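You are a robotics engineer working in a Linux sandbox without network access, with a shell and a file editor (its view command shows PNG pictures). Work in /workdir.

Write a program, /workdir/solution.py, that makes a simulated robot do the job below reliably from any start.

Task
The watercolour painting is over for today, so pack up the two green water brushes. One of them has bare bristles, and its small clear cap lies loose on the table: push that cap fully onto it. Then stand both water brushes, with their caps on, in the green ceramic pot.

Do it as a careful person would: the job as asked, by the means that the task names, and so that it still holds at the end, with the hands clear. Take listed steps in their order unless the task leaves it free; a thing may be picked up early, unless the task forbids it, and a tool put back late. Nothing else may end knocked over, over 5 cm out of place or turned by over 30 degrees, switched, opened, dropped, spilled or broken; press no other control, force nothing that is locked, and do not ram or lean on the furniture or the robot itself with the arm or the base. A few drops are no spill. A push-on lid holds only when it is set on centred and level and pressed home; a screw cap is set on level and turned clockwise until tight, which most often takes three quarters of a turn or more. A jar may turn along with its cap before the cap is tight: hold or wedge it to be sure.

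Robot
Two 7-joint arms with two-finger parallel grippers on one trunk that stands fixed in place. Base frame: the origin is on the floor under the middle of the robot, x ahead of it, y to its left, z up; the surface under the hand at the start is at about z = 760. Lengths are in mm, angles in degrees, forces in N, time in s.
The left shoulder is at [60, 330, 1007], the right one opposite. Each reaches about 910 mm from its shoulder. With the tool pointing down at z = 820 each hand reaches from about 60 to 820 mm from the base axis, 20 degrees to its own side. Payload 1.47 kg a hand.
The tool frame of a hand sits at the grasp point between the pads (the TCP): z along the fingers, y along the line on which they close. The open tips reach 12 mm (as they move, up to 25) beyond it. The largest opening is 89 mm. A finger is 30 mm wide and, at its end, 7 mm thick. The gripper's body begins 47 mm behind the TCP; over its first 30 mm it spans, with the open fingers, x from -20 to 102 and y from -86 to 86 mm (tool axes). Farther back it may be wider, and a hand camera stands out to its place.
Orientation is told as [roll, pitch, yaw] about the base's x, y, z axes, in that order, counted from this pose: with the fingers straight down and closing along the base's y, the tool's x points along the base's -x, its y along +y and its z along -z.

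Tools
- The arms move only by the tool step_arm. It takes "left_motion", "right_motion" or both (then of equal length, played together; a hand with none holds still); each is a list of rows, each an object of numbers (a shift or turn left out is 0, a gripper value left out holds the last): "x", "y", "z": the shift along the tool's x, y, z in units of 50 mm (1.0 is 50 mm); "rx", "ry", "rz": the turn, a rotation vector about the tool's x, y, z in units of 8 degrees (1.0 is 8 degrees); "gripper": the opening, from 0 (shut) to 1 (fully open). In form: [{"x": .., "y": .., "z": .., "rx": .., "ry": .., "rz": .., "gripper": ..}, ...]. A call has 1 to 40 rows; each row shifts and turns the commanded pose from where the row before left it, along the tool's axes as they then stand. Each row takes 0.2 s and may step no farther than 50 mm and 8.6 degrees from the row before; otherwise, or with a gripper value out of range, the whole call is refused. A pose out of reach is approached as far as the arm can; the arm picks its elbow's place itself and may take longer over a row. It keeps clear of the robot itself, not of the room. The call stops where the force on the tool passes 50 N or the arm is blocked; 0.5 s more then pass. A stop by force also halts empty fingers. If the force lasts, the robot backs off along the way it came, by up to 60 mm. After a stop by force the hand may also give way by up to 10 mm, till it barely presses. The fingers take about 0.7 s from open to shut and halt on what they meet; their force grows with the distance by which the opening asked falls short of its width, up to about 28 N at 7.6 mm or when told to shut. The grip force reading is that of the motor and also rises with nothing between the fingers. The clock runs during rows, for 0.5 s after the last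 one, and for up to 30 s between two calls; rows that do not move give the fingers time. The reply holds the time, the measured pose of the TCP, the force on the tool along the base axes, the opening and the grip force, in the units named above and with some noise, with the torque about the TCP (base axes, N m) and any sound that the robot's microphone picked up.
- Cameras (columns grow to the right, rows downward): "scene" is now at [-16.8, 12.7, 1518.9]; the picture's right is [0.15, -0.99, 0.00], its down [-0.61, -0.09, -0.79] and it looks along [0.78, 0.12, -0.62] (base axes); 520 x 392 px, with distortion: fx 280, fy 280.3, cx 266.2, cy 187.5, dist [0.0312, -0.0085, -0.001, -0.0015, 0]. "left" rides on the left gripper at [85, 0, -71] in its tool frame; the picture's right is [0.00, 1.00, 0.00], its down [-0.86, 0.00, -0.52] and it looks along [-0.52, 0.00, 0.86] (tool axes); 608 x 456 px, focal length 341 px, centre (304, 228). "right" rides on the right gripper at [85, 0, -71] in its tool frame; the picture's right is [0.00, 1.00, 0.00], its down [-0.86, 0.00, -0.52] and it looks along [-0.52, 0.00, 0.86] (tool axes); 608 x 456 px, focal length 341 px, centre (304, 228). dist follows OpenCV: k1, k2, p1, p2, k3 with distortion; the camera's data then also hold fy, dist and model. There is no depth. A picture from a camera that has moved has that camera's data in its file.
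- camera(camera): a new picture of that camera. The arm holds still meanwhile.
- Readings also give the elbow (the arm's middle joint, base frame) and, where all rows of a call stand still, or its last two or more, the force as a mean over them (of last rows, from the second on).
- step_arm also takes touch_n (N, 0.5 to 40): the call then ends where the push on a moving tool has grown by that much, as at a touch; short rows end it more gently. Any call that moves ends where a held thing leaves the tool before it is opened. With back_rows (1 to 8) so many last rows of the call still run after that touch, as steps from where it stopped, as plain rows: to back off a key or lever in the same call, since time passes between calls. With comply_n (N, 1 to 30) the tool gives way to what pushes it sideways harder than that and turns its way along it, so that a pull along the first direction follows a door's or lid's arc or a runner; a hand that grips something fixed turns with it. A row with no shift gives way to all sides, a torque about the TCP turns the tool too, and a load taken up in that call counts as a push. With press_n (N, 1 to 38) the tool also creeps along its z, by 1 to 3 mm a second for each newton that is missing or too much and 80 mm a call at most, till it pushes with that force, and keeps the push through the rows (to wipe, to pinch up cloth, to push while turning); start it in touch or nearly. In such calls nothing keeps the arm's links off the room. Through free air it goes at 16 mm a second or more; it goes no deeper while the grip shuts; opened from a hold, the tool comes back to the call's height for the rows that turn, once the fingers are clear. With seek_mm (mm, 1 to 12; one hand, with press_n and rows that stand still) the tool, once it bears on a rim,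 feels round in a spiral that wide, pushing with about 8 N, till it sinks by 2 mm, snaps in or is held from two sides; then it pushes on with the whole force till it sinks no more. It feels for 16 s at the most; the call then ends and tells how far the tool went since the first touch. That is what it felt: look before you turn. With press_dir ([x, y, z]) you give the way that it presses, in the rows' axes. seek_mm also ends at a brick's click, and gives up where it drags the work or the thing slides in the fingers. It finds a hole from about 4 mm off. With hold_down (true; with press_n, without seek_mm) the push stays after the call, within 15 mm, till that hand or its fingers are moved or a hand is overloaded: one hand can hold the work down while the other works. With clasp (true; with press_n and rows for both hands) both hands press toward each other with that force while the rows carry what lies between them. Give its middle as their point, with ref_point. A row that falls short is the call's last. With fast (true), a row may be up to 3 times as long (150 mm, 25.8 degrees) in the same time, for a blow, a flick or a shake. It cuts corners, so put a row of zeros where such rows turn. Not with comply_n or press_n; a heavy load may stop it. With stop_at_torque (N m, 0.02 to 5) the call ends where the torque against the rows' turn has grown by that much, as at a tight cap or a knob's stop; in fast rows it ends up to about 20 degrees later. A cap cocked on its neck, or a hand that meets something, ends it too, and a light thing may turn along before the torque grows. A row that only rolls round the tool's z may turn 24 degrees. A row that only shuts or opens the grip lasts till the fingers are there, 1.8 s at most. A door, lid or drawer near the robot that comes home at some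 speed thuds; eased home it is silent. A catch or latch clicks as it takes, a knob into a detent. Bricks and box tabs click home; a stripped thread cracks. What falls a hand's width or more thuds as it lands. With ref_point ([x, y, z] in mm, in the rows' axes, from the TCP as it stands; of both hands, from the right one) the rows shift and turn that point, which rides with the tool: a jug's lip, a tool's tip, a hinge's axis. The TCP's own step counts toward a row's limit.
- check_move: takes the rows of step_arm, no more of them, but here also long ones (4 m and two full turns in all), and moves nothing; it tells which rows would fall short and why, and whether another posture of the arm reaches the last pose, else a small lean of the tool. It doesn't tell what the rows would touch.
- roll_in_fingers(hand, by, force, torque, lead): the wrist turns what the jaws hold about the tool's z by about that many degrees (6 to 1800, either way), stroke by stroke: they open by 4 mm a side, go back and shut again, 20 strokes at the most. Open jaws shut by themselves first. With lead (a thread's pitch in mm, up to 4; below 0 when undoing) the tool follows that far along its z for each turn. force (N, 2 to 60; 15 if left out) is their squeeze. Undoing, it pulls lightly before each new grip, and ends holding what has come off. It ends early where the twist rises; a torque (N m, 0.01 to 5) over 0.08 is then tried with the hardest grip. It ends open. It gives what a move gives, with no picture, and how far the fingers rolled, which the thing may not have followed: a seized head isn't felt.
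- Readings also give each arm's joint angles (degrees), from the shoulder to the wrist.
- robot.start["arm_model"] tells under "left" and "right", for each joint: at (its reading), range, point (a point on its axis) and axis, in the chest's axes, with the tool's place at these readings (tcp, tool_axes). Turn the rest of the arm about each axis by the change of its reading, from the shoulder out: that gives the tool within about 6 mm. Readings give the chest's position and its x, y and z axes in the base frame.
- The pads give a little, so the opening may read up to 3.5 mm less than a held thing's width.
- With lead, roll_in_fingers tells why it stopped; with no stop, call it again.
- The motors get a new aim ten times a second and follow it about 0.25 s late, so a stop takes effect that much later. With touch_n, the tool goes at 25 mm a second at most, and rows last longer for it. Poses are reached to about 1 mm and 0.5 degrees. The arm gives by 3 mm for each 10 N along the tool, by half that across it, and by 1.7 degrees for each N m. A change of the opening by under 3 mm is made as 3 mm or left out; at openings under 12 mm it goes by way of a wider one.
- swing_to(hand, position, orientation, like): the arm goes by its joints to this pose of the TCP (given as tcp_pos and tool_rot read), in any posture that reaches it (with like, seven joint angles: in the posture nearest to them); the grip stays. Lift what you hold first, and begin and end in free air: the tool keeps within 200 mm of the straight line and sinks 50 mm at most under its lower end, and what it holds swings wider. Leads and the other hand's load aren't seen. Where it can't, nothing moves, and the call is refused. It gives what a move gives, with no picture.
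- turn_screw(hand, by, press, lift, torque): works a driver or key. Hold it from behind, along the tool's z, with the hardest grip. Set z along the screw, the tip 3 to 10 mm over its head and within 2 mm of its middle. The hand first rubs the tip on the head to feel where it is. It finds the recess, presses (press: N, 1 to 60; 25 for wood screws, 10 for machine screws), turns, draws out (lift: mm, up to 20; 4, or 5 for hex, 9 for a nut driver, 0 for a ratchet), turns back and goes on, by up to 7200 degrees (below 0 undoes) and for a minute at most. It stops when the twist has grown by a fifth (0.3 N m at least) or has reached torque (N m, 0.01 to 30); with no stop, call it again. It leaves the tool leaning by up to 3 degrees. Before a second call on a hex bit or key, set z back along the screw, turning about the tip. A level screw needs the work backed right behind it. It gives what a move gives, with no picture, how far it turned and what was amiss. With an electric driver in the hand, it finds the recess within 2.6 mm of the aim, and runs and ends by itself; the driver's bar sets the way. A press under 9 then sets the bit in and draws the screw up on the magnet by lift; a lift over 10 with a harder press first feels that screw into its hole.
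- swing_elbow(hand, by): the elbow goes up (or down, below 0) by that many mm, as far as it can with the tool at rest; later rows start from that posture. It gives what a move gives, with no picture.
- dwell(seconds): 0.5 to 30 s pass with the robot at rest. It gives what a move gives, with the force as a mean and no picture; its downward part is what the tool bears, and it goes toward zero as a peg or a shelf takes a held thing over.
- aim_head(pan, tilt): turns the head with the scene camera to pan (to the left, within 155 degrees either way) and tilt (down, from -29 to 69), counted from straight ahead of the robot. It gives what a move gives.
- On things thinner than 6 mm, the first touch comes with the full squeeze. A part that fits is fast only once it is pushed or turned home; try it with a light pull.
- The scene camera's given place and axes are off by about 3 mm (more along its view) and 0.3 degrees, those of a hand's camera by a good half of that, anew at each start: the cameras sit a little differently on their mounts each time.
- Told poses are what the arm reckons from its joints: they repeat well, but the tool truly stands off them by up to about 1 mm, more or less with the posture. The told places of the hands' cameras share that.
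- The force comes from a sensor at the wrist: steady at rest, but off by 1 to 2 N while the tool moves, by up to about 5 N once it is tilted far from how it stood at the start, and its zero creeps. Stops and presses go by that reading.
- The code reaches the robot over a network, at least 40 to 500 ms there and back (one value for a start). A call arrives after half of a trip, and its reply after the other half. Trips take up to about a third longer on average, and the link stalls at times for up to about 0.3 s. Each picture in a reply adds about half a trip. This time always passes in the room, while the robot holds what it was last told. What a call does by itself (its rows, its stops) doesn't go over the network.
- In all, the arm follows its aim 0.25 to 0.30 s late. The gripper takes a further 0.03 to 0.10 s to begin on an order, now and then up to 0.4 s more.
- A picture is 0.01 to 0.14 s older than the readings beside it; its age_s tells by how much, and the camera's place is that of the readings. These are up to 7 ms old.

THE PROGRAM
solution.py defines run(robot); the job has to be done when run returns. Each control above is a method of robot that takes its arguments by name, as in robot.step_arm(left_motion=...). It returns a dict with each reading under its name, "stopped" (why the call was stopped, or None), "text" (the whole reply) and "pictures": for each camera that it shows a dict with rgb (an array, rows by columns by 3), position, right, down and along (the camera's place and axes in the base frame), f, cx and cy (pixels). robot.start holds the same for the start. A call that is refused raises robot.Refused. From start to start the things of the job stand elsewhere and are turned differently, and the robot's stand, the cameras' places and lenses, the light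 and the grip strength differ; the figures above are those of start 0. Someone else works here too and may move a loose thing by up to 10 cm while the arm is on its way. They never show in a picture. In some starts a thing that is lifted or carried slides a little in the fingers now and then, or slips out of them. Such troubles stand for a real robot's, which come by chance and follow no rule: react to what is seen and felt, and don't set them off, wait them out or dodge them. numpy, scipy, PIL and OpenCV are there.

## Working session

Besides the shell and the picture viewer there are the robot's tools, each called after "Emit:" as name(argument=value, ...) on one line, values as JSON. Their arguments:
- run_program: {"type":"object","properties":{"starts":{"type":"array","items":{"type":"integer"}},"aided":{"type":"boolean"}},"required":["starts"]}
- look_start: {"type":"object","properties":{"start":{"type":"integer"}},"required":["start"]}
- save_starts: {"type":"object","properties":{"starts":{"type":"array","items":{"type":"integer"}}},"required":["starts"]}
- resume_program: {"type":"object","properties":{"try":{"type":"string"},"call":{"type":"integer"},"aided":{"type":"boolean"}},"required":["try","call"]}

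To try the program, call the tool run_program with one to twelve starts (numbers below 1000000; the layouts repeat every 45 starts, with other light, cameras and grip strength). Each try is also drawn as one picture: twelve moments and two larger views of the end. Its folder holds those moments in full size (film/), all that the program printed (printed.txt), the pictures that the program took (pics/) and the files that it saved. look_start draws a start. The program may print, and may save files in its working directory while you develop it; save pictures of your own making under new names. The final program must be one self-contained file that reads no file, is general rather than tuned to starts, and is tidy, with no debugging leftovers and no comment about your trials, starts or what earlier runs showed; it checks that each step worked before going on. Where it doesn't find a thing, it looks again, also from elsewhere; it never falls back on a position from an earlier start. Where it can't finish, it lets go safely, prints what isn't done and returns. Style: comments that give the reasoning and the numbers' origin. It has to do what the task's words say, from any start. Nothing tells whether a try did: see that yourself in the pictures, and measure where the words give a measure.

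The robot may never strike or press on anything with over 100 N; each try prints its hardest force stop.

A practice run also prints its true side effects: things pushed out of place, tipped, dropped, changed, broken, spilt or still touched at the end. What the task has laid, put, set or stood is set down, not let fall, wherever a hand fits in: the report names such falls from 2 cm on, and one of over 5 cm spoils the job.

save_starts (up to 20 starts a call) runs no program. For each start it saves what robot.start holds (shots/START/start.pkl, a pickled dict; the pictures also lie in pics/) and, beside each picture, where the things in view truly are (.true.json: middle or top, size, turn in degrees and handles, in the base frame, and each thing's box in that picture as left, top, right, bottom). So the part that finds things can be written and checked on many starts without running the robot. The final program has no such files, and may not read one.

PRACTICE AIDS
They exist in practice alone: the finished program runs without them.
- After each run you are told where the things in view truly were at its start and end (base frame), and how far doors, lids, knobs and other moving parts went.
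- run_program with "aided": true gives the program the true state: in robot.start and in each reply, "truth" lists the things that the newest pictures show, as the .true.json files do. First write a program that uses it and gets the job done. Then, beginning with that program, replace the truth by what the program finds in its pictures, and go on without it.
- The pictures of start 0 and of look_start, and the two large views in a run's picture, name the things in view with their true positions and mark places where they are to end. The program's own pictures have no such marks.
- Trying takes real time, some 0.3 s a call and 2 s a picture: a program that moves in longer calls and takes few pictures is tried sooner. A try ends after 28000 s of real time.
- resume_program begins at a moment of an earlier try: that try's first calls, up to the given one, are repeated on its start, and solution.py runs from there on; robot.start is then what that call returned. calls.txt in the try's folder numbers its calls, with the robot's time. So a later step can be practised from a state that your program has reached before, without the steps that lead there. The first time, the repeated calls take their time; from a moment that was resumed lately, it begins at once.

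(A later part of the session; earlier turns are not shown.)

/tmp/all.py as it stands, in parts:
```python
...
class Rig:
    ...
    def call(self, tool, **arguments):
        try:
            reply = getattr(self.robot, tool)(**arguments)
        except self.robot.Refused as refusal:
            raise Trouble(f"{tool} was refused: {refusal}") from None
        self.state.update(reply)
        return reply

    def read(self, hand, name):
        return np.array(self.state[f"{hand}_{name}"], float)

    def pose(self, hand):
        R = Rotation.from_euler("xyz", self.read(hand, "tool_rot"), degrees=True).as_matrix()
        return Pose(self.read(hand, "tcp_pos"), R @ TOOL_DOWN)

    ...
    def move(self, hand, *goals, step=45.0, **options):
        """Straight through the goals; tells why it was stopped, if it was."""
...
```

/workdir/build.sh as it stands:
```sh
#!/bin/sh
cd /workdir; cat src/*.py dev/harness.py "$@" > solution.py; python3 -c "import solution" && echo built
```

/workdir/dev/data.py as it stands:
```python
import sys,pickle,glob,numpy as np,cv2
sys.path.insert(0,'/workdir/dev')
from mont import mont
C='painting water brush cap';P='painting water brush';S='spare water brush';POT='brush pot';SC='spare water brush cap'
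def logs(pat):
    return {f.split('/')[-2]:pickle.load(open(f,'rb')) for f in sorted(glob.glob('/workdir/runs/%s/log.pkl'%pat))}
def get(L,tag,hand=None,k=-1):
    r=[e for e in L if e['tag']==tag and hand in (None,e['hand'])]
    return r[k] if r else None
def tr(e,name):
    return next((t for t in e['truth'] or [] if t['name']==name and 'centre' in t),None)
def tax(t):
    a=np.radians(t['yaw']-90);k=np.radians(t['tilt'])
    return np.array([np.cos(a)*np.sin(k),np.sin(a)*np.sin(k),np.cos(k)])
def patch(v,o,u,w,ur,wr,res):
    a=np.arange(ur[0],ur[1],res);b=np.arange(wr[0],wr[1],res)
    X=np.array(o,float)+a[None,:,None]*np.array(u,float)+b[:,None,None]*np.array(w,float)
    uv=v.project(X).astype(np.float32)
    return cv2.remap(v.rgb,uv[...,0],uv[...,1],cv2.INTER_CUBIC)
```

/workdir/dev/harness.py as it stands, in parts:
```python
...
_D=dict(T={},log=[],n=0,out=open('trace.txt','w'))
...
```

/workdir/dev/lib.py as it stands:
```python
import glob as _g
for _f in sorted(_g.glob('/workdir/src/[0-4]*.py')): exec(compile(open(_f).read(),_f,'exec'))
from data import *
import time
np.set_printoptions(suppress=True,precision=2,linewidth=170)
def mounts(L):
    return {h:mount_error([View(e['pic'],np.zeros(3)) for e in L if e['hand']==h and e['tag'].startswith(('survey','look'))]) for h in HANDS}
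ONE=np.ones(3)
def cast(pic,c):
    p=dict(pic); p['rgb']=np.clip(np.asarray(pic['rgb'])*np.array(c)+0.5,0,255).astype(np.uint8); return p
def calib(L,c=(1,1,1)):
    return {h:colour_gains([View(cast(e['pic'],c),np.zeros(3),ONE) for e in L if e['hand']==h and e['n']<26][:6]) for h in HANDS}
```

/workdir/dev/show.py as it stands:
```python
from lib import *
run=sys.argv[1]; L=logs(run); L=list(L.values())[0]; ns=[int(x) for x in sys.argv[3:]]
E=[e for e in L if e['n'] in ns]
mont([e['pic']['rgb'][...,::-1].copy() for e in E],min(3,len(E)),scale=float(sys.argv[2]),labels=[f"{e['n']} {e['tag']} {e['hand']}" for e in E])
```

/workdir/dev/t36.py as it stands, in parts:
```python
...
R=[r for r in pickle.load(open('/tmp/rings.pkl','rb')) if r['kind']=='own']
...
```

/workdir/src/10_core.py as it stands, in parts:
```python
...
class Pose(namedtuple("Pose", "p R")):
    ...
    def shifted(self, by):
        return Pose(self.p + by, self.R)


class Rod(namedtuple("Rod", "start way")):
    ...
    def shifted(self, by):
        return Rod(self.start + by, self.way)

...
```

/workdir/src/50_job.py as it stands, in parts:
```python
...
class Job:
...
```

```bash
cd /workdir; python3 dev/sum.py '034*' | cut -c1-2500; cut -c1-250 runs/034_start310/trace.txt | grep -v "park \|\] way " | sed -n 18,200p
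```

```text
034_start203 caps(1.28,0.62,0.64) caps(0.4,0.45,0.44,0.4) g0.0 g5.3! scap.72 scap.67 e0.3 h.51 e-0.4 LAY caps(1.09,0.53,0.41,0.41) g0.0 g0.0 sbare.87 sbare.85 e-0.2 h.9 scap.79 scap.79 e1.1 h.82 meet896. h.56 h.88 
   89:TROUBLE the cap has shifted in the fingers
   e-1.6 LAY e0.2 LAY caps(1.28,0.68,0.56,0.55) caps(0.79,0.39,0.38,0.42) g0.0 g0.0 sbare.85 sbare.86 e-0.2 h.92 scap.71 scap.54 e0.5 h.59 meet897. h.66 h.87 gap3.6 h.54 SNAP P25.9 h.64 P-3.1 h.59 h.7 e0.5 POT1 g1.4 scapp.61 scapp.63 e-0.0 h.72 h.63 e-0.4 POT2
034_start305 caps(1.29) caps(0.55,0.35,0.33,0.33) g0.0 g5.3! scap.72 scap.65 e-0.0 h.54 e-0.9 LAY caps(1.19,0.35,0.5,0.48) g0.0 g0.0 sbare.83 sbare.78 e0.0 h.86 scap.67 scap.71 e-0.0 h.9 meet896. h.81 h.85 gap-1.0 h.59 SNAP P12.2 h.68 P-3.1 h.63 h.58 e2.3 POT1 g1.4 scapp.61 scapp.62 e-0.3 h.7 h.56 e2.4 POT2
034_start310 caps(1.24) caps(0.43,0.63,0.41,0.34) g0.0 g5.4! scap.77 scap.75 e-0.7 h.55 e-0.2 LAY caps(1.32,0.55,0.46) g0.0 g0.0 sbare.8 sbare.78 e-0.1 h.84 scap.7 scap.55 e-0.3 h.68 meet897. h.3 h.83 
   93:TROUBLE the brush can't be made out before the cap
   e0.3 LAY e-2.6 LAY caps(1.36,0.49,0.38,0.4) caps(0.38,0.36,0.39) g0.0 g0.0 sbare.82 sbare.78 e0.0 h.89 scap.7 scap.61 e-0.4 h.58 meet897. LEFT 
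   143:TROUBLE the right arm was stopped: stopped in row 7 (right hand): the held thing left the tool; the commanded pose is now the meas
   e25.5 LAY POT0 caps(1.35,0.62,0.44,0.36) caps(0.37,0.35,0.5,0.3) g0.0 g0.0 sbare.74 sbare.76 e0.0 h.84 scap.54 scap.49 e-0.4 h.61 meet896. h.59 h.82 LEFT 
   202:TROUBLE the left arm was stopped: stopped in row 5 (left hand): the held thing left the tool; the commanded pose is now the measur
   e0.1 LAY caps(0.37,0.42,0.3,0.29) THUD, THUD caps() caps(0.47,0.53,0.32) caps(0.34) caps() caps() caps() caps(0.47,0.42,0.32,0.31) caps() caps(0.32) caps(0.55,0.49) caps(0.7) caps() caps(0.33,0.3) caps(0.43,0.34,0.3,0.3) caps(0.71,0.79,0.79,0.65) caps(0.68) caps(0.36,0.36,0.28,0.29) caps() caps(0.29,0.24,0.31) caps() caps(0.39,0.34,0.32,0.34) caps() caps(0.46,0.37) caps(0.3,0.29,0.3,0.31) caps(0.45,0.39,0.38,0.52) caps(0.7,0.62,0.59) caps(0.28,0.34) caps() caps(0.28,0.29) caps(0.57,0.4,0.34,0.48) caps(0.85,0.65,0.73,0.61) g0.0 g0.0 sbare.77 sbare.79 e-0.3 h.86 scap.43 scap.37 e3.2 
   371:TROUBLE the cap is not at [ 620. -417.]
   e-0.7 LAY caps(0.36,0.29) caps(0.87,0.67,0.67,0.7) g0.0 g0.0 sbare.78 sbare.8 e-0.6 h.84 scap.46 scap.38 e3.1 
   413:TROUBLE the cap is not at [ 621. -418.]
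   e-0.4 LAY caps(0.42,0.34,0.44,0.3) caps(0.85,0.66,0.74,0.42) g0.0 g0.0 sbare.78 sbare.78 e-0.4 h.82 scap.45 scap.38 e3.2 
   457:TROUBLE the cap is not at [ 622. -419.]
   e-0.2 LAY
034_start313 caps(1.24,0.34) caps(0.4,0.42,0.36,0.33) g0.0 g4.8! scap.66 scap.6 e0.3 h.29 e-0.1 LAY caps(1.22,0.57,0.4,0.41) g0.0 g0.0 sbare.81 sbare.76 e0.5 h.85 scap.52 scap.56 e0.2 h.84 meet897. h.64 h.81 gap0.5 h.52 SNAP P18.1 h.66 P-4.2 h.57 h.63 e-0.0 POT1 g1.4 scapp.58 scapp.59 e-0.3 h.68 h.58 e0.8 POT2
[61 112] sight right bare brush [ 652.8 -255.4  764.4] [-0.01  1.    0.05] [0.8]
[63 113] sight right bare brush [ 653.  -255.1  764.4] [-0.01  1.    0.05] [0.78]
[65 117] feel_down right early -0.1
[69 120] check_hold right bare brush c[ 7.6  0.1 17.9] w[ 1.   -0.01 -0.05] 19.1 true[ 7.6 -0.3 17.6][ 1.   -0.01 -0.05] [0.84, 0.77]
[72 126] sight left cap [701.6 109.5 766.5] [-0.71  0.7  -0.05] [0.7]
[75 128] sight left cap [702.2 109.  766.5] [-0.76  0.65 -0.05] [0.55]
[77 132] feel_down left early -0.3
[81 135] check_hold left cap c[-6.8  0.2 20.6] w[-1.    0.01  0.07] 12.5 true[-6.   0.3 19.1][-1.   -0.02  0.05] [0.68]
[81 135] plan_meeting right left [530. -39. 897.] z[ 0.28  0.2  -0.94] cpu 4.1
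[88 152] check_hold left cap c[-6.8  0.2 20.6] w[-1.    0.01  0.07] 10.5 true[18.4  0.6 18.1][-0.92 -0.36 -0.15] [0.3]
[89 152] check_hold right bare brush c[ 7.7  0.1 17.9] w[ 1.   -0.   -0.05] 19.1 true[ 8.5 -0.  17.9][ 1.    0.01 -0.06] [0.83, 0.76]
[89 152] measure_cap right left cap c[-5.6  0.2 19.1] w[-1.    0.01  0.07] 10.5 true[18.4  0.6 18.1][-0.92 -0.36 -0.15] [0.51]
[93 158] TROUBLE the brush can't be made out before the cap
[99 173] feel_down left early 0.3
[101 176] lay_down left left cap [489.9  50.1 766.5] [-0.71  0.71 -0.05]
[103 183] feel_down right early -2.6
[105 185] lay_down right right bare brush [ 600.  -306.   764.4] [0.   1.   0.05]
[105 185] empty_hands  cpu 3.5
[111 194] caps [([494.0, 49.0], 1.36), ([509.0, 37.0], 0.49), ([560.0, -32.0], 0.38), ([565.0, 64.0], 0.4)]
[111 194] inspect [476.  64. 766.] ['capped brush [779.  211.3 764.4] [-0.98 -0.19  0.05]', 'bare brush [ 600.  -306.   764.4] [0.   1.   0.05]', 'cap [507.4  35.5 766.5] [-0.7   0.71 -0.05]'] cpu 3.2
[118 210] caps [([707.0, -208.0], 0.38), ([707.0, -256.0], 0.36), ([688.0, -103.0], 0.39)]
[118 210] inspect [ 600. -232.  768.] ['capped brush [779.  211.3 764.4] [-0.98 -0.19  0.05]', 'cap [507.4  35.5 766.5] [-0.7   0.71 -0.05]', 'bare brush [ 603.  -302.6  764.4] [-0.04  1.    0.05]'] cpu 3.3
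[118 210] plan_grasp right bare brush cost 0.0 proper True [-65.9   0.   20.6] z[ 0.  0. -1.]
[118 210] plan_grasp left cap cost 0.0 proper True [14.   0.  18.5] z[ 0.  0. -1.]
[121 218] sight right bare brush [ 603.2 -302.1  764.4] [-0.04  1.    0.05] [0.82]
[123 220] sight right bare brush [ 602.7 -302.   764.4] [-0.04  1.    0.05] [0.78]
[125 224] feel_down right early 0.0
[129 227] check_hold right bare brush c[ 7.3  0.  17.7] w[ 1.   -0.01 -0.05] 19.1 true[ 6.8 -0.2 18.3][ 1.   -0.01 -0.05] [0.89, 0.82]
[133 235] sight left cap [507.9  33.7 766.5] [-0.71  0.71 -0.05] [0.7]
[135 236] sight left cap [508.4  33.6 766.5] [-0.71  0.7  -0.05] [0.61]
[137 240] feel_down left early -0.4
[141 243] check_hold left cap c[-7.7  0.1 19.7] w[-1.   -0.    0.08] 12.5 true[-6.9  1.4 19.6][-1.    0.01  0.05] [0.58]
[141 243] plan_meeting right left [530. -39. 897.] z[ 0.27  0.21 -0.94] cpu 4.3
[143 252] STOP stopped in row 7 (right hand): the held thing left the tool; the commanded pose is now the measured one
[143 252] TROUBLE the right arm was stopped: stopped in row 7 (right hand): the held thing left the tool; the commanded pose is now the measured one
[148 260] feel_down left early 25.5
[150 262] lay_down left left cap [519.9 260.1 766.5] [-0.71  0.71 -0.05]
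[150 262] empty_hands 
[156 271] look_into_pot 340 [437.35 372.35 860.  ] []
[162 283] inspect 380 0.82 [535. -48. 875.] ['capped brush [779.  211.3 764.4] [-0.98 -0.19  0.05]', 'cap [519.9 260.1 766.5] [-0.71  0.71 -0.05]', 'bare brush [ 593.9 -168.7  764.4] [-0.48  0.87  0.05]']
[166 289] caps [([526.0, 255.0], 1.35), ([522.0, 260.0], 0.62), ([542.0, 242.0], 0.44), ([597.0, 144.0], 0.36)]
[166 289] inspect [506. 274. 766.] ['capped brush [779.  211.3 764.4] [-0.98 -0.19  0.05]', 'bare brush [ 593.9 -168.7  764.4] [-0.48  0.87  0.05]', 'cap [539.9 242.  766.5] [-0.71  0.7  -0.05]'] cpu 3.3
[171 299] caps [([662.0, -168.0], 0.37), ([662.0, -229.0], 0.35), ([640.0, 18.0], 0.5), ([665.0, -199.0], 0.3)]
[171 299] inspect [ 558. -104.  768.] ['capped brush [779.  211.3 764.4] [-0.98 -0.19  0.05]', 'cap [539.9 242.  766.5] [-0.71  0.7  -0.05]', 'bare brush [ 593.9 -169.   764.4] [-0.49  0.87  0.05]'] cpu 3.2
[171 299] plan_grasp right bare brush cost 0.0 proper True [-65.9   0.   20.6] z[ 0.  0. -1.]
[171 299] plan_grasp left cap cost 0.0 proper True [14.   0.  18.5] z[ 0.  0. -1.]
[174 309] sight right bare brush [ 593.4 -168.6  764.4] [-0.48  0.87  0.05] [0.74]
[178 312] sight right bare brush [ 593.9 -168.6  764.4] [-0.49  0.87  0.05] [0.76]
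[180 316] feel_down right early 0.0
[184 319] check_hold right bare brush c[ 7.7  0.  16.9] w[ 1.    0.01 -0.04] 19.1 true[ 7.2  0.3 16.8][ 1.    0.01 -0.04] [0.84, 0.76]
[187 324] sight left cap [540.1 241.2 766.5] [-0.71  0.7  -0.05] [0.54]
[189 326] sight left cap [540.2 240.9 766.5] [-0.75  0.66 -0.05] [0.49]
[191 329] feel_down left early -0.4
[195 332] check_hold left cap c[-6.3 -0.  21. ] w[-1.   -0.    0.08] 12.5 true[-6.2  0.4 19.5][-1.   -0.03  0.05] [0.61]
[195 332] plan_meeting right left [530. -39. 896.] z[ 0.27  0.21 -0.94] cpu 4.1
[200 347] check_hold left cap c[-7.2 -0.  21.4] w[-0.99 -0.    0.1 ] 12.5 true[-6.  -0.5 20.9][-0.92 -0.37 -0.15] [0.59]
[201 347] check_hold right bare brush c[ 7.8 -0.  16.9] w[ 1.    0.02 -0.04] 19.1 true[ 7.5 -0.2 16.8][ 1.    0.01 -0.05] [0.82, 0.75]
[201 347] measure_cap right left cap c[-7.1 -0.  21.3] w[-0.99 -0.    0.1 ] 12.5 true[-6.  -0.5 20.9][-0.92 -0.37 -0.15] [0.65]
[202 349] STOP stopped in row 5 (left hand): the held thing left the tool; the commanded pose is now the measured one
[202 349] TROUBLE the left arm was stopped: stopped in row 5 (left hand): the held thing left the tool; the commanded pose is now the measured one
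[208 363] feel_down right early 0.1
[210 365] lay_down right right bare brush [510.  -96.  764.4] [0.   1.   0.05]
[210 365] empty_hands 
[216 374] caps [([600.0, 70.0], 0.37), ([602.0, 18.0], 0.42), ([601.0, 88.0], 0.3), ([590.0, -137.0], 0.29)]
[216 374] inspect [510. -22. 768.] ['capped brush [779.  211.3 764.4] [-0.98 -0.19  0.05]', 'bare brush [510.3 -95.7 764.4] [-0.    1.    0.05]'] cpu 3.8
[219 387] HEARD thud, thud
[223 391] caps []
[223 391] inspect 270 0.82 [491.  56. 869.] ['capped brush [779.  211.3 764.4] [-0.98 -0.19  0.05]', 'bare brush [511.1 -94.2 764.4] [-0.    1.    0.05]']
[227 397] caps [([249.0, 202.0], 0.47), ([275.0, 195.0], 0.53), ([426.0, 33.0], 0.32)]
[227 397] inspect 270 0.82 [351.  56. 869.] ['capped brush [779.  211.3 764.4] [-0.98 -0.19  0.05]', 'bare brush [511.1 -94.2 764.4] [-0.    1.    0.05]']
[231 404] caps [([701.0, 188.0], 0.34)]
[231 404] inspect 270 0.82 [632.  56. 869.] ['capped brush [779.  211.3 764.4] [-0.98 -0.19  0.05]', 'bare brush [511.1 -94.2 764.4] [-0.    1.    0.05]']
[235 410] caps []
[235 410] inspect 270 0.82 [772.  56. 869.] ['capped brush [779.  211.3 764.4] [-0.98 -0.19  0.05]', 'bare brush [511.1 -94.2 764.4] [-0.    1.    0.05]']
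[239 417] caps []
[239 417] inspect 270 0.82 [ 491. -236.  869.] ['capped brush [779.  211.3 764.4] [-0.98 -0.19  0.05]', 'bare brush [509.5 -97.3 764.4] [0.01 1.   0.05]']
[243 424] caps []
[243 424] inspect 270 0.82 [491. 348. 869.] ['capped brush [779.  211.3 764.4] [-0.98 -0.19  0.05]', 'bare brush [509.5 -97.3 764.4] [0.01 1.   0.05]']
[247 429] caps [([283.0, -338.0], 0.47), ([284.0, -313.0], 0.42), ([453.0, -241.0], 0.32), ([450.0, -127.0], 0.31)]
[247 429] inspect 270 0.82 [ 351. -236.  869.] ['capped brush [779.  211.3 764.4] [-0.98 -0.19  0.05]', 'bare brush [509.5 -97.3 764.4] [0.01 1.   0.05]'] cpu 3.4
[251 437] caps []
[251 437] inspect 270 0.82 [351. 348. 869.] ['capped brush [779.  211.3 764.4] [-0.98 -0.19  0.05]', 'bare brush [509.5 -97.3 764.4] [0.01 1.   0.05]']
[255 443] caps [([737.0, -216.0], 0.32)]
[255 443] inspect 270 0.82 [ 632. -236.  869.] ['capped brush [779.  211.3 764.4] [-0.98 -0.19  0.05]', 'bare brush [509.5 -97.3 764.4] [0.01 1.   0.05]']
[259 451] caps [([665.0, 458.0], 0.55), ([651.0, 486.0], 0.49)]
[259 451] inspect 270 0.82 [632. 348. 869.] ['capped brush [779.  211.3 764.4] [-0.98 -0.19  0.05]', 'bare brush [509.5 -97.3 764.4] [0.01 1.   0.05]']
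[263 457] caps [([705.0, -420.0], 0.7)]
[263 457] inspect 270 0.82 [ 772. -236.  869.] ['capped brush [779.  211.3 764.4] [-0.98 -0.19  0.05]', 'bare brush [509.5 -97.3 764.4] [0.01 1.   0.05]']
[267 463] caps []
[267 463] inspect 270 0.82 [772. 348. 869.] ['capped brush [779.  211.3 764.4] [-0.98 -0.19  0.05]', 'bare brush [509.5 -97.3 764.4] [0.01 1.   0.05]']
[271 470] caps [([598.0, -626.0], 0.33), ([599.0, -601.0], 0.3)]
[271 470] inspect 270 0.82 [ 491. -527.  869.] ['capped brush [779.  211.3 764.4] [-0.98 -0.19  0.05]', 'bare brush [509.5 -97.3 764.4] [0.01 1.   0.05]']
[275 477] caps [([275.0, -632.0], 0.43), ([440.0, -418.0], 0.34), ([441.0, -400.0], 0.3), ([458.0, -437.0], 0.3)]
[275 477] inspect 270 0.82 [ 351. -527.  869.] ['capped brush [779.  211.3 764.4] [-0.98 -0.19  0.05]', 'bare brush [509.5 -97.3 764.4] [0.01 1.   0.05]'] cpu 3.5
[279 486] caps [([658.0, -411.0], 0.71), ([616.0, -580.0], 0.79), ([625.0, -419.0], 0.79), ([641.0, -581.0], 0.65)]
[279 486] inspect 270 0.82 [ 632. -527.  869.] ['capped brush [779.  211.3 764.4] [-0.98 -0.19  0.05]', 'bare brush [509.5 -97.3 764.4] [0.01 1.   0.05]'] cpu 3.2
[283 493] caps [([697.0, -584.0], 0.68)]
[283 493] inspect 270 0.82 [ 772. -527.  869.] ['capped brush [779.  211.3 764.4] [-0.98 -0.19  0.05]', 'bare brush [509.5 -97.3 764.4] [0.01 1.   0.05]']
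[287 500] caps [([523.0, 122.0], 0.36), ([532.0, 36.0], 0.36), ([535.0, 92.0], 0.28), ([534.0, 162.0], 0.29)]
[287 500] inspect 270 0.7 [446. 153. 869.] ['capped brush [779.  211.3 764.4] [-0.98 -0.19  0.05]', 'bare brush [510.4 -94.3 764.4] [0.   1.   0.05]'] cpu 3.6
[291 508] caps []
[291 508] inspect 270 0.7 [305. 153. 869.] ['capped brush [779.  211.3 764.4] [-0.98 -0.19  0.05]', 'bare brush [510.4 -94.3 764.4] [0.   1.   0.05]']
[295 514] caps [([690.0, 79.0], 0.29), ([689.0, 18.0], 0.24), ([690.0, 159.0], 0.31)]
[295 514] inspect 270 0.7 [586. 153. 869.] ['capped brush [779.  211.3 764.4] [-0.98 -0.19  0.05]', 'bare brush [512.6 -94.3 764.4] [-0.01  1.    0.05]']
[299 521] caps []
[299 521] inspect 270 0.7 [726. 153. 869.] ['bare brush [512.6 -94.3 764.4] [-0.01  1.    0.05]', 'capped brush [779.3 211.6 764.4] [-0.98 -0.19  0.05]']
[303 529] caps [([552.0, -201.0], 0.39), ([550.0, -102.0], 0.34), ([535.0, -256.0], 0.32), ([552.0, -154.0], 0.34)]
[303 529] inspect 270 0.7 [ 446. -138.  869.] ['capped brush [779.3 211.6 764.4] [-0.98 -0.19  0.05]', 'bare brush [509.7 -96.7 764.4] [0.   1.   0.05]'] cpu 3.7
[307 538] caps []
[307 538] inspect 270 0.7 [446. 445. 869.] ['capped brush [779.3 211.6 764.4] [-0.98 -0.19  0.05]', 'bare brush [509.7 -96.7 764.4] [0.   1.   0.05]']
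[311 544] caps [([217.0, -278.0], 0.46), ([268.0, 15.0], 0.37)]
[311 544] inspect 270 0.7 [ 305. -138.  869.] ['capped brush [779.3 211.6 764.4] [-0.98 -0.19  0.05]', 'bare brush [509.7 -96.7 764.4] [0.   1.   0.05]']
[315 550] caps [([405.0, 464.0], 0.3), ([405.0, 502.0], 0.29), ([376.0, 523.0], 0.3), ([272.0, 542.0], 0.31)]
[315 550] inspect 270 0.7 [305. 445. 869.] ['capped brush [779.3 211.6 764.4] [-0.98 -0.19  0.05]', 'bare brush [509.7 -96.7 764.4] [0.   1.   0.05]'] cpu 3.7
[319 559] caps [([676.0, -202.0], 0.45), ([692.0, -275.0], 0.39), ([673.0, -127.0], 0.38), ([676.0, -96.0], 0.52)]
[319 559] inspect 270 0.7 [ 586. -138.  869.] ['capped brush [779.3 211.6 764.4] [-0.98 -0.19  0.05]', 'bare brush [510.5 -97.6 764.4] [-0.    1.    0.05]'] cpu 3.3
[323 567] caps [([583.0, 432.0], 0.7), ([655.0, 464.0], 0.62), ([583.0, 366.0], 0.59)]
[323 567] inspect 270 0.7 [586. 445. 869.] ['capped brush [779.3 211.6 764.4] [-0.98 -0.19  0.05]', 'bare brush [510.5 -97.6 764.4] [-0.    1.    0.05]'] cpu 3.3
[327 575] caps [([833.0, -289.0], 0.28), ([818.0, -256.0], 0.34)]
[327 575] inspect 270 0.7 [ 726. -138.  869.] ['capped brush [779.3 211.6 764.4] [-0.98 -0.19  0.05]', 'bare brush [510.5 -97.6 764.4] [-0.    1.    0.05]']
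[331 582] caps []
[331 582] inspect 270 0.7 [726. 445. 869.] ['bare brush [510.5 -97.6 764.4] [-0.    1.    0.05]', 'capped brush [778.8 214.1 764.4] [-0.98 -0.2   0.05]']
[335 589] caps [([551.0, -480.0], 0.28), ([550.0, -468.0], 0.29)]
[335 589] inspect 270 0.7 [ 446. -430.  869.] ['bare brush [510.5 -97.6 764.4] [-0.    1.    0.05]', 'capped brush [778.8 214.1 764.4] [-0.98 -0.2   0.05]']
[339 595] caps [([248.0, -560.0], 0.57), ([248.0, -573.0], 0.4), ([385.0, -372.0], 0.34), ([248.0, -505.0], 0.48)]
[339 595] inspect 270 0.7 [ 305. -430.  869.] ['bare brush [510.5 -97.6 764.4] [-0.    1.    0.05]', 'capped brush [778.8 214.1 764.4] [-0.98 -0.2   0.05]'] cpu 3.4
[343 603] caps [([624.0, -417.0], 0.85), ([656.0, -410.0], 0.65), ([615.0, -577.0], 0.73), ([677.0, -387.0], 0.61)]
[343 603] inspect 270 0.7 [ 586. -430.  869.] ['bare brush [510.5 -97.6 764.4] [-0.    1.    0.05]', 'capped brush [778.8 214.1 764.4] [-0.98 -0.2   0.05]', 'cap [ 604.9 -418.1  766.5] [ 1.    0.04 -0.05]'] cpu 3.4
[343 603] plan_grasp left bare brush cost 0.0 proper True [-65.9  -0.   20.6] z[ 0.  0. -1.]
[343 603] plan_grasp right cap cost 0.0 proper True [14.  -0.  18.5] z[ 0.  0. -1.]
[346 612] sight left bare brush [511.3 -92.7 764.4] [-0.01  1.    0.05] [0.77]
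[350 616] sight left bare brush [511.1 -92.6 764.4] [-0.01  1.    0.05] [0.79]
[352 620] feel_down left early -0.3
[356 623] check_hold left bare brush c[ 9.8  0.2 17.3] w[ 1.    0.04 -0.05] 19.1 true[ 8.3 -0.2 16.9][ 1.    0.04 -0.07] [0.86, 0.82]
[359 631] sight right cap [ 602.3 -418.2  766.5] [ 1.    0.07 -0.05] [0.43]
[363 634] sight right cap [ 601.4 -418.6  766.5] [ 1.    0.08 -0.05] [0.37]
[367 640] feel_down right early 3.2
[371 644] TROUBLE the cap is not at [ 620. -417.]
[374 652] feel_down left early -0.7
[376 655] lay_down left left bare brush [463.3 -16.7 764.4] [0.71 0.71 0.05]
[376 655] empty_hands 
[382 663] caps [([605.0, -2.0], 0.36), ([606.0, 55.0], 0.29)]
[382 663] inspect [516.  36. 768.] ['capped brush [778.8 214.1 764.4] [-0.98 -0.2   0.05]', 'bare brush [464.7 -17.1 764.4] [0.7  0.71 0.05]']
[388 677] caps [([625.0, -418.0], 0.87), ([659.0, -410.0], 0.67), ([697.0, -412.0], 0.67), ([616.0, -578.0], 0.7)]
[388 677] inspect 270 0.82 [ 620. -417.  766.] ['capped brush [778.8 214.1 764.4] [-0.98 -0.2   0.05]', 'bare brush [464.7 -17.1 764.4] [0.7  0.71 0.05]', 'cap [ 606.  -419.2  766.5] [ 1.    0.06 -0.05]'] cpu 3.3
[388 677] plan_grasp left bare brush cost 0.0 proper True [-65.9  -0.   20.6] z[ 0.  0. -1.]
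[388 677] plan_grasp right cap cost 0.0 proper True [14.   0.  18.5] z[ 0.  0. -1.]
[391 685] sight left bare brush [465.6 -14.6 764.4] [0.71 0.7  0.05] [0.78]
[393 686] sight left bare brush [465.7 -14.5 764.4] [0.71 0.7  0.05] [0.8]
[395 690] feel_down left early -0.6
[399 693] check_hold left bare brush c[ 5.9  0.1 17.4] w[ 1.    0.01 -0.05] 19.1 true[ 4.7  0.4 17.7][ 1.   -0.   -0.05] [0.84, 0.77]
[402 701] sight right cap [ 602.5 -419.8  766.5] [ 1.    0.07 -0.05] [0.46]
[404 702] sight right cap [ 602.5 -419.6  766.5] [ 1.    0.07 -0.05] [0.38]
[409 709] feel_down right early 3.1
[413 713] TROUBLE the cap is not at [ 621. -418.]
[416 721] feel_down left early -0.4
[418 723] lay_down left left bare brush [463.3 -16.7 764.4] [0.71 0.71 0.05]
[418 723] empty_hands 
[424 731] caps [([606.0, 2.0], 0.42), ([613.0, 56.0], 0.34), ([608.0, 29.0], 0.44), ([620.0, -26.0], 0.3)]
[424 731] inspect [516.  36. 768.] ['capped brush [778.8 214.1 764.4] [-0.98 -0.2   0.05]', 'bare brush [463.8 -18.6 764.4] [0.7  0.71 0.05]'] cpu 3.8
[430 746] caps [([625.0, -418.0], 0.85), ([658.0, -410.0], 0.66), ([617.0, -578.0], 0.74), ([716.0, -482.0], 0.42)]
[430 746] inspect 270 0.82 [ 621. -418.  766.] ['capped brush [778.8 214.1 764.4] [-0.98 -0.2   0.05]', 'bare brush [463.8 -18.6 764.4] [0.7  0.71 0.05]', 'cap [ 606.4 -419.2  766.5] [ 1.    0.05 -0.05]'] cpu 3.1
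[430 746] plan_grasp left bare brush cost 0.0 proper True [-65.9   0.   20.6] z[ 0.  0. -1.]
[430 746] plan_grasp right cap cost 0.0 proper True [14.   0.  18.5] z[ 0.  0. -1.]
[433 754] sight left bare brush [464.4 -16.  764.4] [0.7  0.71 0.05] [0.78]
[437 758] sight left bare brush [464.7 -15.8 764.4] [0.7  0.71 0.05] [0.78]
[441 763] feel_down left early -0.4
[445 766] check_hold left bare brush c[ 4.   0.1 16.7] w[ 1.   -0.   -0.05] 19.5 true[ 4.5  0.5 16.9][ 0.99  0.   -0.12] [0.82, 0.75]
[448 774] sight right cap [ 602.7 -419.7  766.5] [ 1.    0.07 -0.05] [0.45]
[450 776] sight right cap [ 602.9 -419.9  766.5] [ 1.    0.07 -0.05] [0.38]
[453 780] feel_down right early 3.2
[457 784] TROUBLE the cap is not at [ 622. -419.]
[460 792] feel_down left early -0.2
[462 794] lay_down left left bare brush [463.3 -16.7 764.4] [0.71 0.71 0.05]
[462 794] empty_hands 
```

```bash
cd /workdir; sed -n 196,226p runs/034_start310/calls.txt | cut -c1-200; cd dev; python3 - <<'E'
from lib import *
L=list(logs('034_start310').values())[0]
for e in L:
    if 195<=e['n']<=240:
        t=tr(e,C); print(e['n'],e['tag'],e['hand'],e['poses'][e['hand']][0],t and (t['centre'],t['yaw'],t['tilt']))
E
python3 show.py 034_start310 0.7 200 201 214 216 221 223
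```

```text
196 262.7 s check_move
197 265.5 s step_arm
198 266.9 s step_arm
199 267.1 s check_move
200 268.7 s step_arm
201 268.8 s camera
202 269.1 s check_move
203 270.7 s step_arm
204 270.8 s camera
205 272.5 s check_move
206 277.1 s step_arm
207 278.6 s step_arm
208 278.7 s check_move
209 280.4 s step_arm
210 280.5 s camera
211 280.7 s check_move
212 282.7 s step_arm
213 282.8 s camera
214 284.7 s check_move
215 286.7 s step_arm
216 286.8 s camera
217 287.0 s check_move
218 288.7 s step_arm
219 288.8 s camera
220 292.1 s check_move
221 295.0 s step_arm
222 295.1 s check_move
223 297.1 s step_arm
224 297.2 s camera
225 297.4 s check_move
226 299.1 s step_arm
195 check_hold left [529.9 250.3 830.5] ([525.0, 254.0, 811.0], -133.0, 93)
200 check_hold left [530.9  50.9 860.5] ([517.0, 41.0, 847.0], 144.0, 147)
201 check_hold right [530.8 -38.6 896.2] ([517.0, 41.0, 847.0], 144.0, 147)
214 pair_over right [450.6  22.7 937.8] ([462.0, 560.0, 1022.0], -89.0, 97)
216 pair_over right [450.4 -67.4 936.1] ([462.0, 560.0, 1022.0], -89.0, 97)
221 pair_over left [432.8 100.4 937.2] None
223 pair_over left [431.9  11.4 937.8] None
225 pair_over left [291.9  11.6 937. ] None
227 pair_over left [291.1 100.5 937.3] None
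229 pair_over left [574.  101.7 936.1] None
231 pair_over left [571.8  11.5 937.6] None
233 pair_over left [713.2  11.1 937.6] None
235 pair_over left [712.8 100.1 937.4] None
237 pair_over right [ 433.6 -280.1  937.7] None
239 pair_over right [ 431.9 -190.   937.7] None
```

View /workdir/v.png

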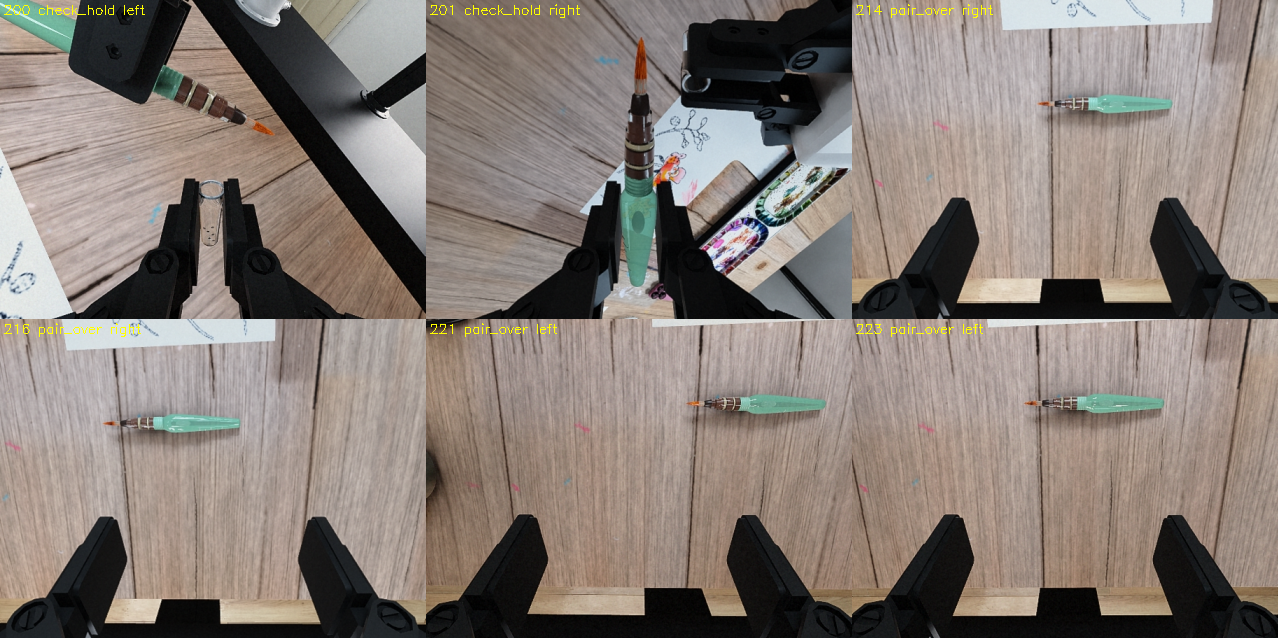

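```bash
cd /workdir; sed -n 178,196p runs/034_start310/calls.txt; grep -n "^\[14[0-9] \|^\[15[0-2] " runs/034_start310/trace.txt | cut -c1-220; grep -h "feel_down" runs/03[2-4]*/trace.txt | awk '{print $NF}' | sort -n | tr '\n' ' '; ls runs/034_start310/film
```

```text
178 237.6 s step_arm
179 239.8 s step_arm
180 240.8 s step_arm
181 241.9 s step_arm
182 242.9 s step_arm
183 243.0 s camera
184 248.0 s check_move
185 250.4 s step_arm
186 250.6 s check_move
187 252.5 s step_arm
188 253.4 s step_arm
189 254.2 s step_arm
190 255.9 s check_move
191 257.5 s step_arm
192 259.1 s step_arm
193 260.2 s step_arm
194 261.2 s step_arm
195 262.5 s step_arm
196 262.7 s check_move
61:[141 243] check_hold left cap c[-7.7  0.1 19.7] w[-1.   -0.    0.08] 12.5 true[-6.9  1.4 19.6][-1.    0.01  0.05] [0.58]
62:[141 243] plan_meeting right left [530. -39. 897.] z[ 0.27  0.21 -0.94] cpu 4.3
63:[141 243] way left [499.  43. 831.] [499.  43. 831.] [499. 163. 831.] [499. 283. 831.] [499. 283. 831.] cpu 0.0
64:[142 250] way right [ 601. -276.  830.] [ 601. -276.  830.] [ 565. -157.  864.] [530. -39. 897.] [530. -39. 897.] cpu 0.0
65:[143 252] STOP stopped in row 7 (right hand): the held thing left the tool; the commanded pose is now the measured one
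66:[143 252] TROUBLE the right arm was stopped: stopped in row 7 (right hand): the held thing left the tool; the commanded pose is now the measured one
67:[145 254] way left [499. 283. 831.] [499. 283. 831.] [506. 275. 828.] [512. 268. 825.] [512. 268. 825.] cpu 0.0
68:[148 260] feel_down left early 25.5
69:[150 262] lay_down left left cap [519.9 260.1 766.5] [-0.71  0.71 -0.05]
70:[150 262] empty_hands 
-3.6 -2.6 -1.6 -1.2 -1.1 -0.9 -0.9 -0.8 -0.7 -0.7 -0.6 -0.5 -0.5 -0.4 -0.4 -0.4 -0.4 -0.4 -0.4 -0.3 -0.3 -0.3 -0.3 -0.3 -0.3 -0.3 -0.2 -0.2 -0.2 -0.2 -0.2 -0.2 -0.2 -0.1 -0.1 -0.1 -0.1 -0.0 -0.0 -0.0 -0.0 -0.0 0.0 0.0 0.0 0.0 0.1 0.1 0.1 0.2 0.2 0.2 0.2 0.3 0.3 0.3 0.3 0.3 0.3 0.3 0.4 0.4 0.4 0.5 0.5 0.5 0.5 0.5 0.5 0.5 0.5 0.5 0.5 0.6 0.6 0.6 0.7 0.7 0.7 0.8 0.9 1.0 1.1 1.1 1.1 1.2 1.7 2.1 2.2 2.3 2.4 3.1 3.2 3.2 3.3 25.5 00_0s.png
01_34s.png
02_62s.png
03_97s.png
04_140s.png
05_197s.png
06_248s.png
07_345s.png
08_477s.png
09_629s.png
10_700s.png
11_804s.png
```

```bash
cd /workdir; cat > dev/p34.py <<'E'

def _main(robot):
    j=Job(robot); _D['job']=j; rig=j.rig; h='left'
    print(rig.pose(h).p, rig.pose(h).R.round(2), rig.read(h,'wrist_force'), rig.read(h,'joint angles'), rig.read(h,'elbow'))
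    for k in range(5):
        goal=rig.pose(h).shifted(-12*Z)
        st=rig.move(h,goal,step=5,touch_n=3)
        print(st and st[:150],rig.pose(h).p,rig.read(h,'wrist_force'),rig.read(h,'moment'))
        if rig.pose(h).p[2]<792: break
    rig.call('camera',camera='scene') if 0 else robot.camera(camera='scene')
    robot.camera(camera='left')
_D['main']=_main
E
./build.sh dev/p34.py
```

```text
built
```

Emit:
resume_program(try="034_start310", call=191, aided=true)

```text
start 310: the program ran to its end; ended at 264 s after 7 calls; force stops 0; side effects: water brush cap is still touched; picture: runs/035_start310/film.png
truly, at the start (base frame, mm): painting water brush middle [652.0, -182.0, 768.0], turned -179.0 degrees; spare water brush middle [705.0, 197.0, 768.0], turned -79.0 degrees; brush pot middle [435.0, 373.0, 810.0], turned -74.0 degrees; stamped watercolour card middle [667.0, -9.0, 760.0], its own corners [[584.0, 87.0, 760.0], [593.0, -131.0, 760.0], [722.0, -125.0, 760.0], [794.0, 96.0, 760.0]], 100% lying open; black gesso jar lid middle [669.0, 270.0, 814.0], turned 5.0 degrees; spare water brush cap middle [646.0, 185.0, 771.0], turned -79.0 degrees; black gesso jar middle [669.0, 270.0, 789.0], turned 5.0 degrees; upper clip handle middle [712.0, 235.0, 770.0], turned to -0.0 degrees (shut 0.0, open 24.0); heat tool switch middle [719.0, 375.0, 804.0], slid to 0.0 (shut 0.0, open 8.0)
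truly, at the end (base frame, mm): painting water brush middle [557.0, -105.0, 768.0], turned -151.0 degrees; brush pot top [435.0, 373.0, 767.0], turned -74.0 degrees; spare water brush middle [705.0, 197.0, 768.0], turned -79.0 degrees; painting water brush cap middle [516.0, 264.0, 778.0], turned -135.0 degrees; brush pot middle [435.0, 373.0, 810.0], turned -74.0 degrees; black gesso jar lid middle [669.0, 270.0, 814.0], turned 5.0 degrees; black gesso jar middle [669.0, 270.0, 789.0], turned 5.0 degrees; spare water brush cap middle [646.0, 185.0, 771.0], turned -79.0 degrees; stamped watercolour card middle [667.0, -9.0, 760.0], its own corners [[584.0, 87.0, 760.0], [593.0, -131.0, 760.0], [722.0, -125.0, 760.0], [794.0, 96.0, 760.0]], 100% lying open; flat gesso brush middle [659.0, 534.0, 765.0], turned -2.0 degrees; heat tool cord middle [695.0, 540.0, 767.0]; matte medium bottle middle [844.0, 218.0, 814.0], turned -38.0 degrees; matte medium cap middle [844.0, 218.0, 863.0], turned -38.0 degrees; black disc magnet middle [829.0, -187.0, 770.0], turned -98.0 degrees; black disc magnet middle [847.0, -187.0, 770.0], turned -70.0 degrees; watercolour palette middle [872.0, -6.0, 768.0], turned -88.0 degrees
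truly, parts that move: upper clip handle turns from 0 (shut) to 24 (open) degrees: -0 at the start, -0 to -0 on the way, -0 at the end; heat tool switch slides from 0 (shut) to 8 (open) mm: 0 at the start, 0 to 0 on the way, 0 at the end; journal cover turns from 0 (shut) to 189 (open) degrees: -0 at the start, -0 to -0 on the way, -0 at the end
[512.2 267.7 824.3] [[ 0.7  -0.71 -0.02]
 [-0.71 -0.7   0.02]
 [-0.03 -0.   -1.  ]] [-0.5 -0.1 -0.3] [ 19.7  10.9 -11.5 129.3   1.5  41.2 -38. ] [ 163.   303.9 1285.2]
None [512.5 267.7 813.2] [-0.4 -0.2  0. ] [ 0.03 -0.06  0.  ]
stopped in row 2 (left hand): the force on the tool changed by as much as was asked; the commanded pose now lies on the row's line, as far along as th [512.6 267.6 811.1] [-0.5  0.   0. ] [ 0.   -0.07  0.  ]
stopped in row 2 (left hand): the force on the tool changed by as much as was asked; the commanded pose now lies on the row's line, as far along as th [512.8 267.6 810.8] [-0.2  0.   0. ] [ 0.   -0.03  0.01]
stopped in row 2 (left hand): the force on the tool changed by as much as was asked; the commanded pose now lies on the row's line, as far along as th [513.  267.5 810.4] [-0.1 -0.1  0.2] [ 0.03 -0.03  0.01]
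stopped in row 2 (left hand): the force on the tool changed by as much as was asked; the commanded pose now lies on the row's line, as far along as th [512.8 267.6 810. ] [-0.3 -0.2 -0.1] [ 0.04 -0.06  0.  ]
```

```bash
cd /workdir; grep -h "measure_cap" runs/0[1-3]*/trace.txt | sed -E 's/.*cap c\[ *([-0-9.]+).*\] ([0-9.]+) (true\[ *([-0-9.]+))?.*/\2 \1 \4/' | sort | awk '{a[$1]=a[$1]" "$2"/"$3} END{for(k in a) print k":"a[k]}' | sort | cut -c1-400
```

```text
10.5: -5.6/18.4
12.0: -0.1/-1.1 -1.5/ 1.4/1.3
12.1: -1.5/
12.2: -5.3/-5.5
12.3: -3.3/ -3.3/ -4./-3.6 -4.7/ -5.5/-5.6
12.4: -0.5/ -1./ -10.5/ -2.2/ -3.4/ -3.4/ -3.7/ -4.1/ -5.3/-5.1 -5.4/-3.4 -6./-6. -7.1/-7.1 4.3/
12.5: -3.9/ -4./ -4./-3.5 -4.5/ -4.5/ -4.5/-4.3 -4.6/ -5.3/-5. -5.8/-5.3 -6.1/-7.1 -6.2/-6.1 -6.4/ -7.1/-6. -7.8/-7.1
```

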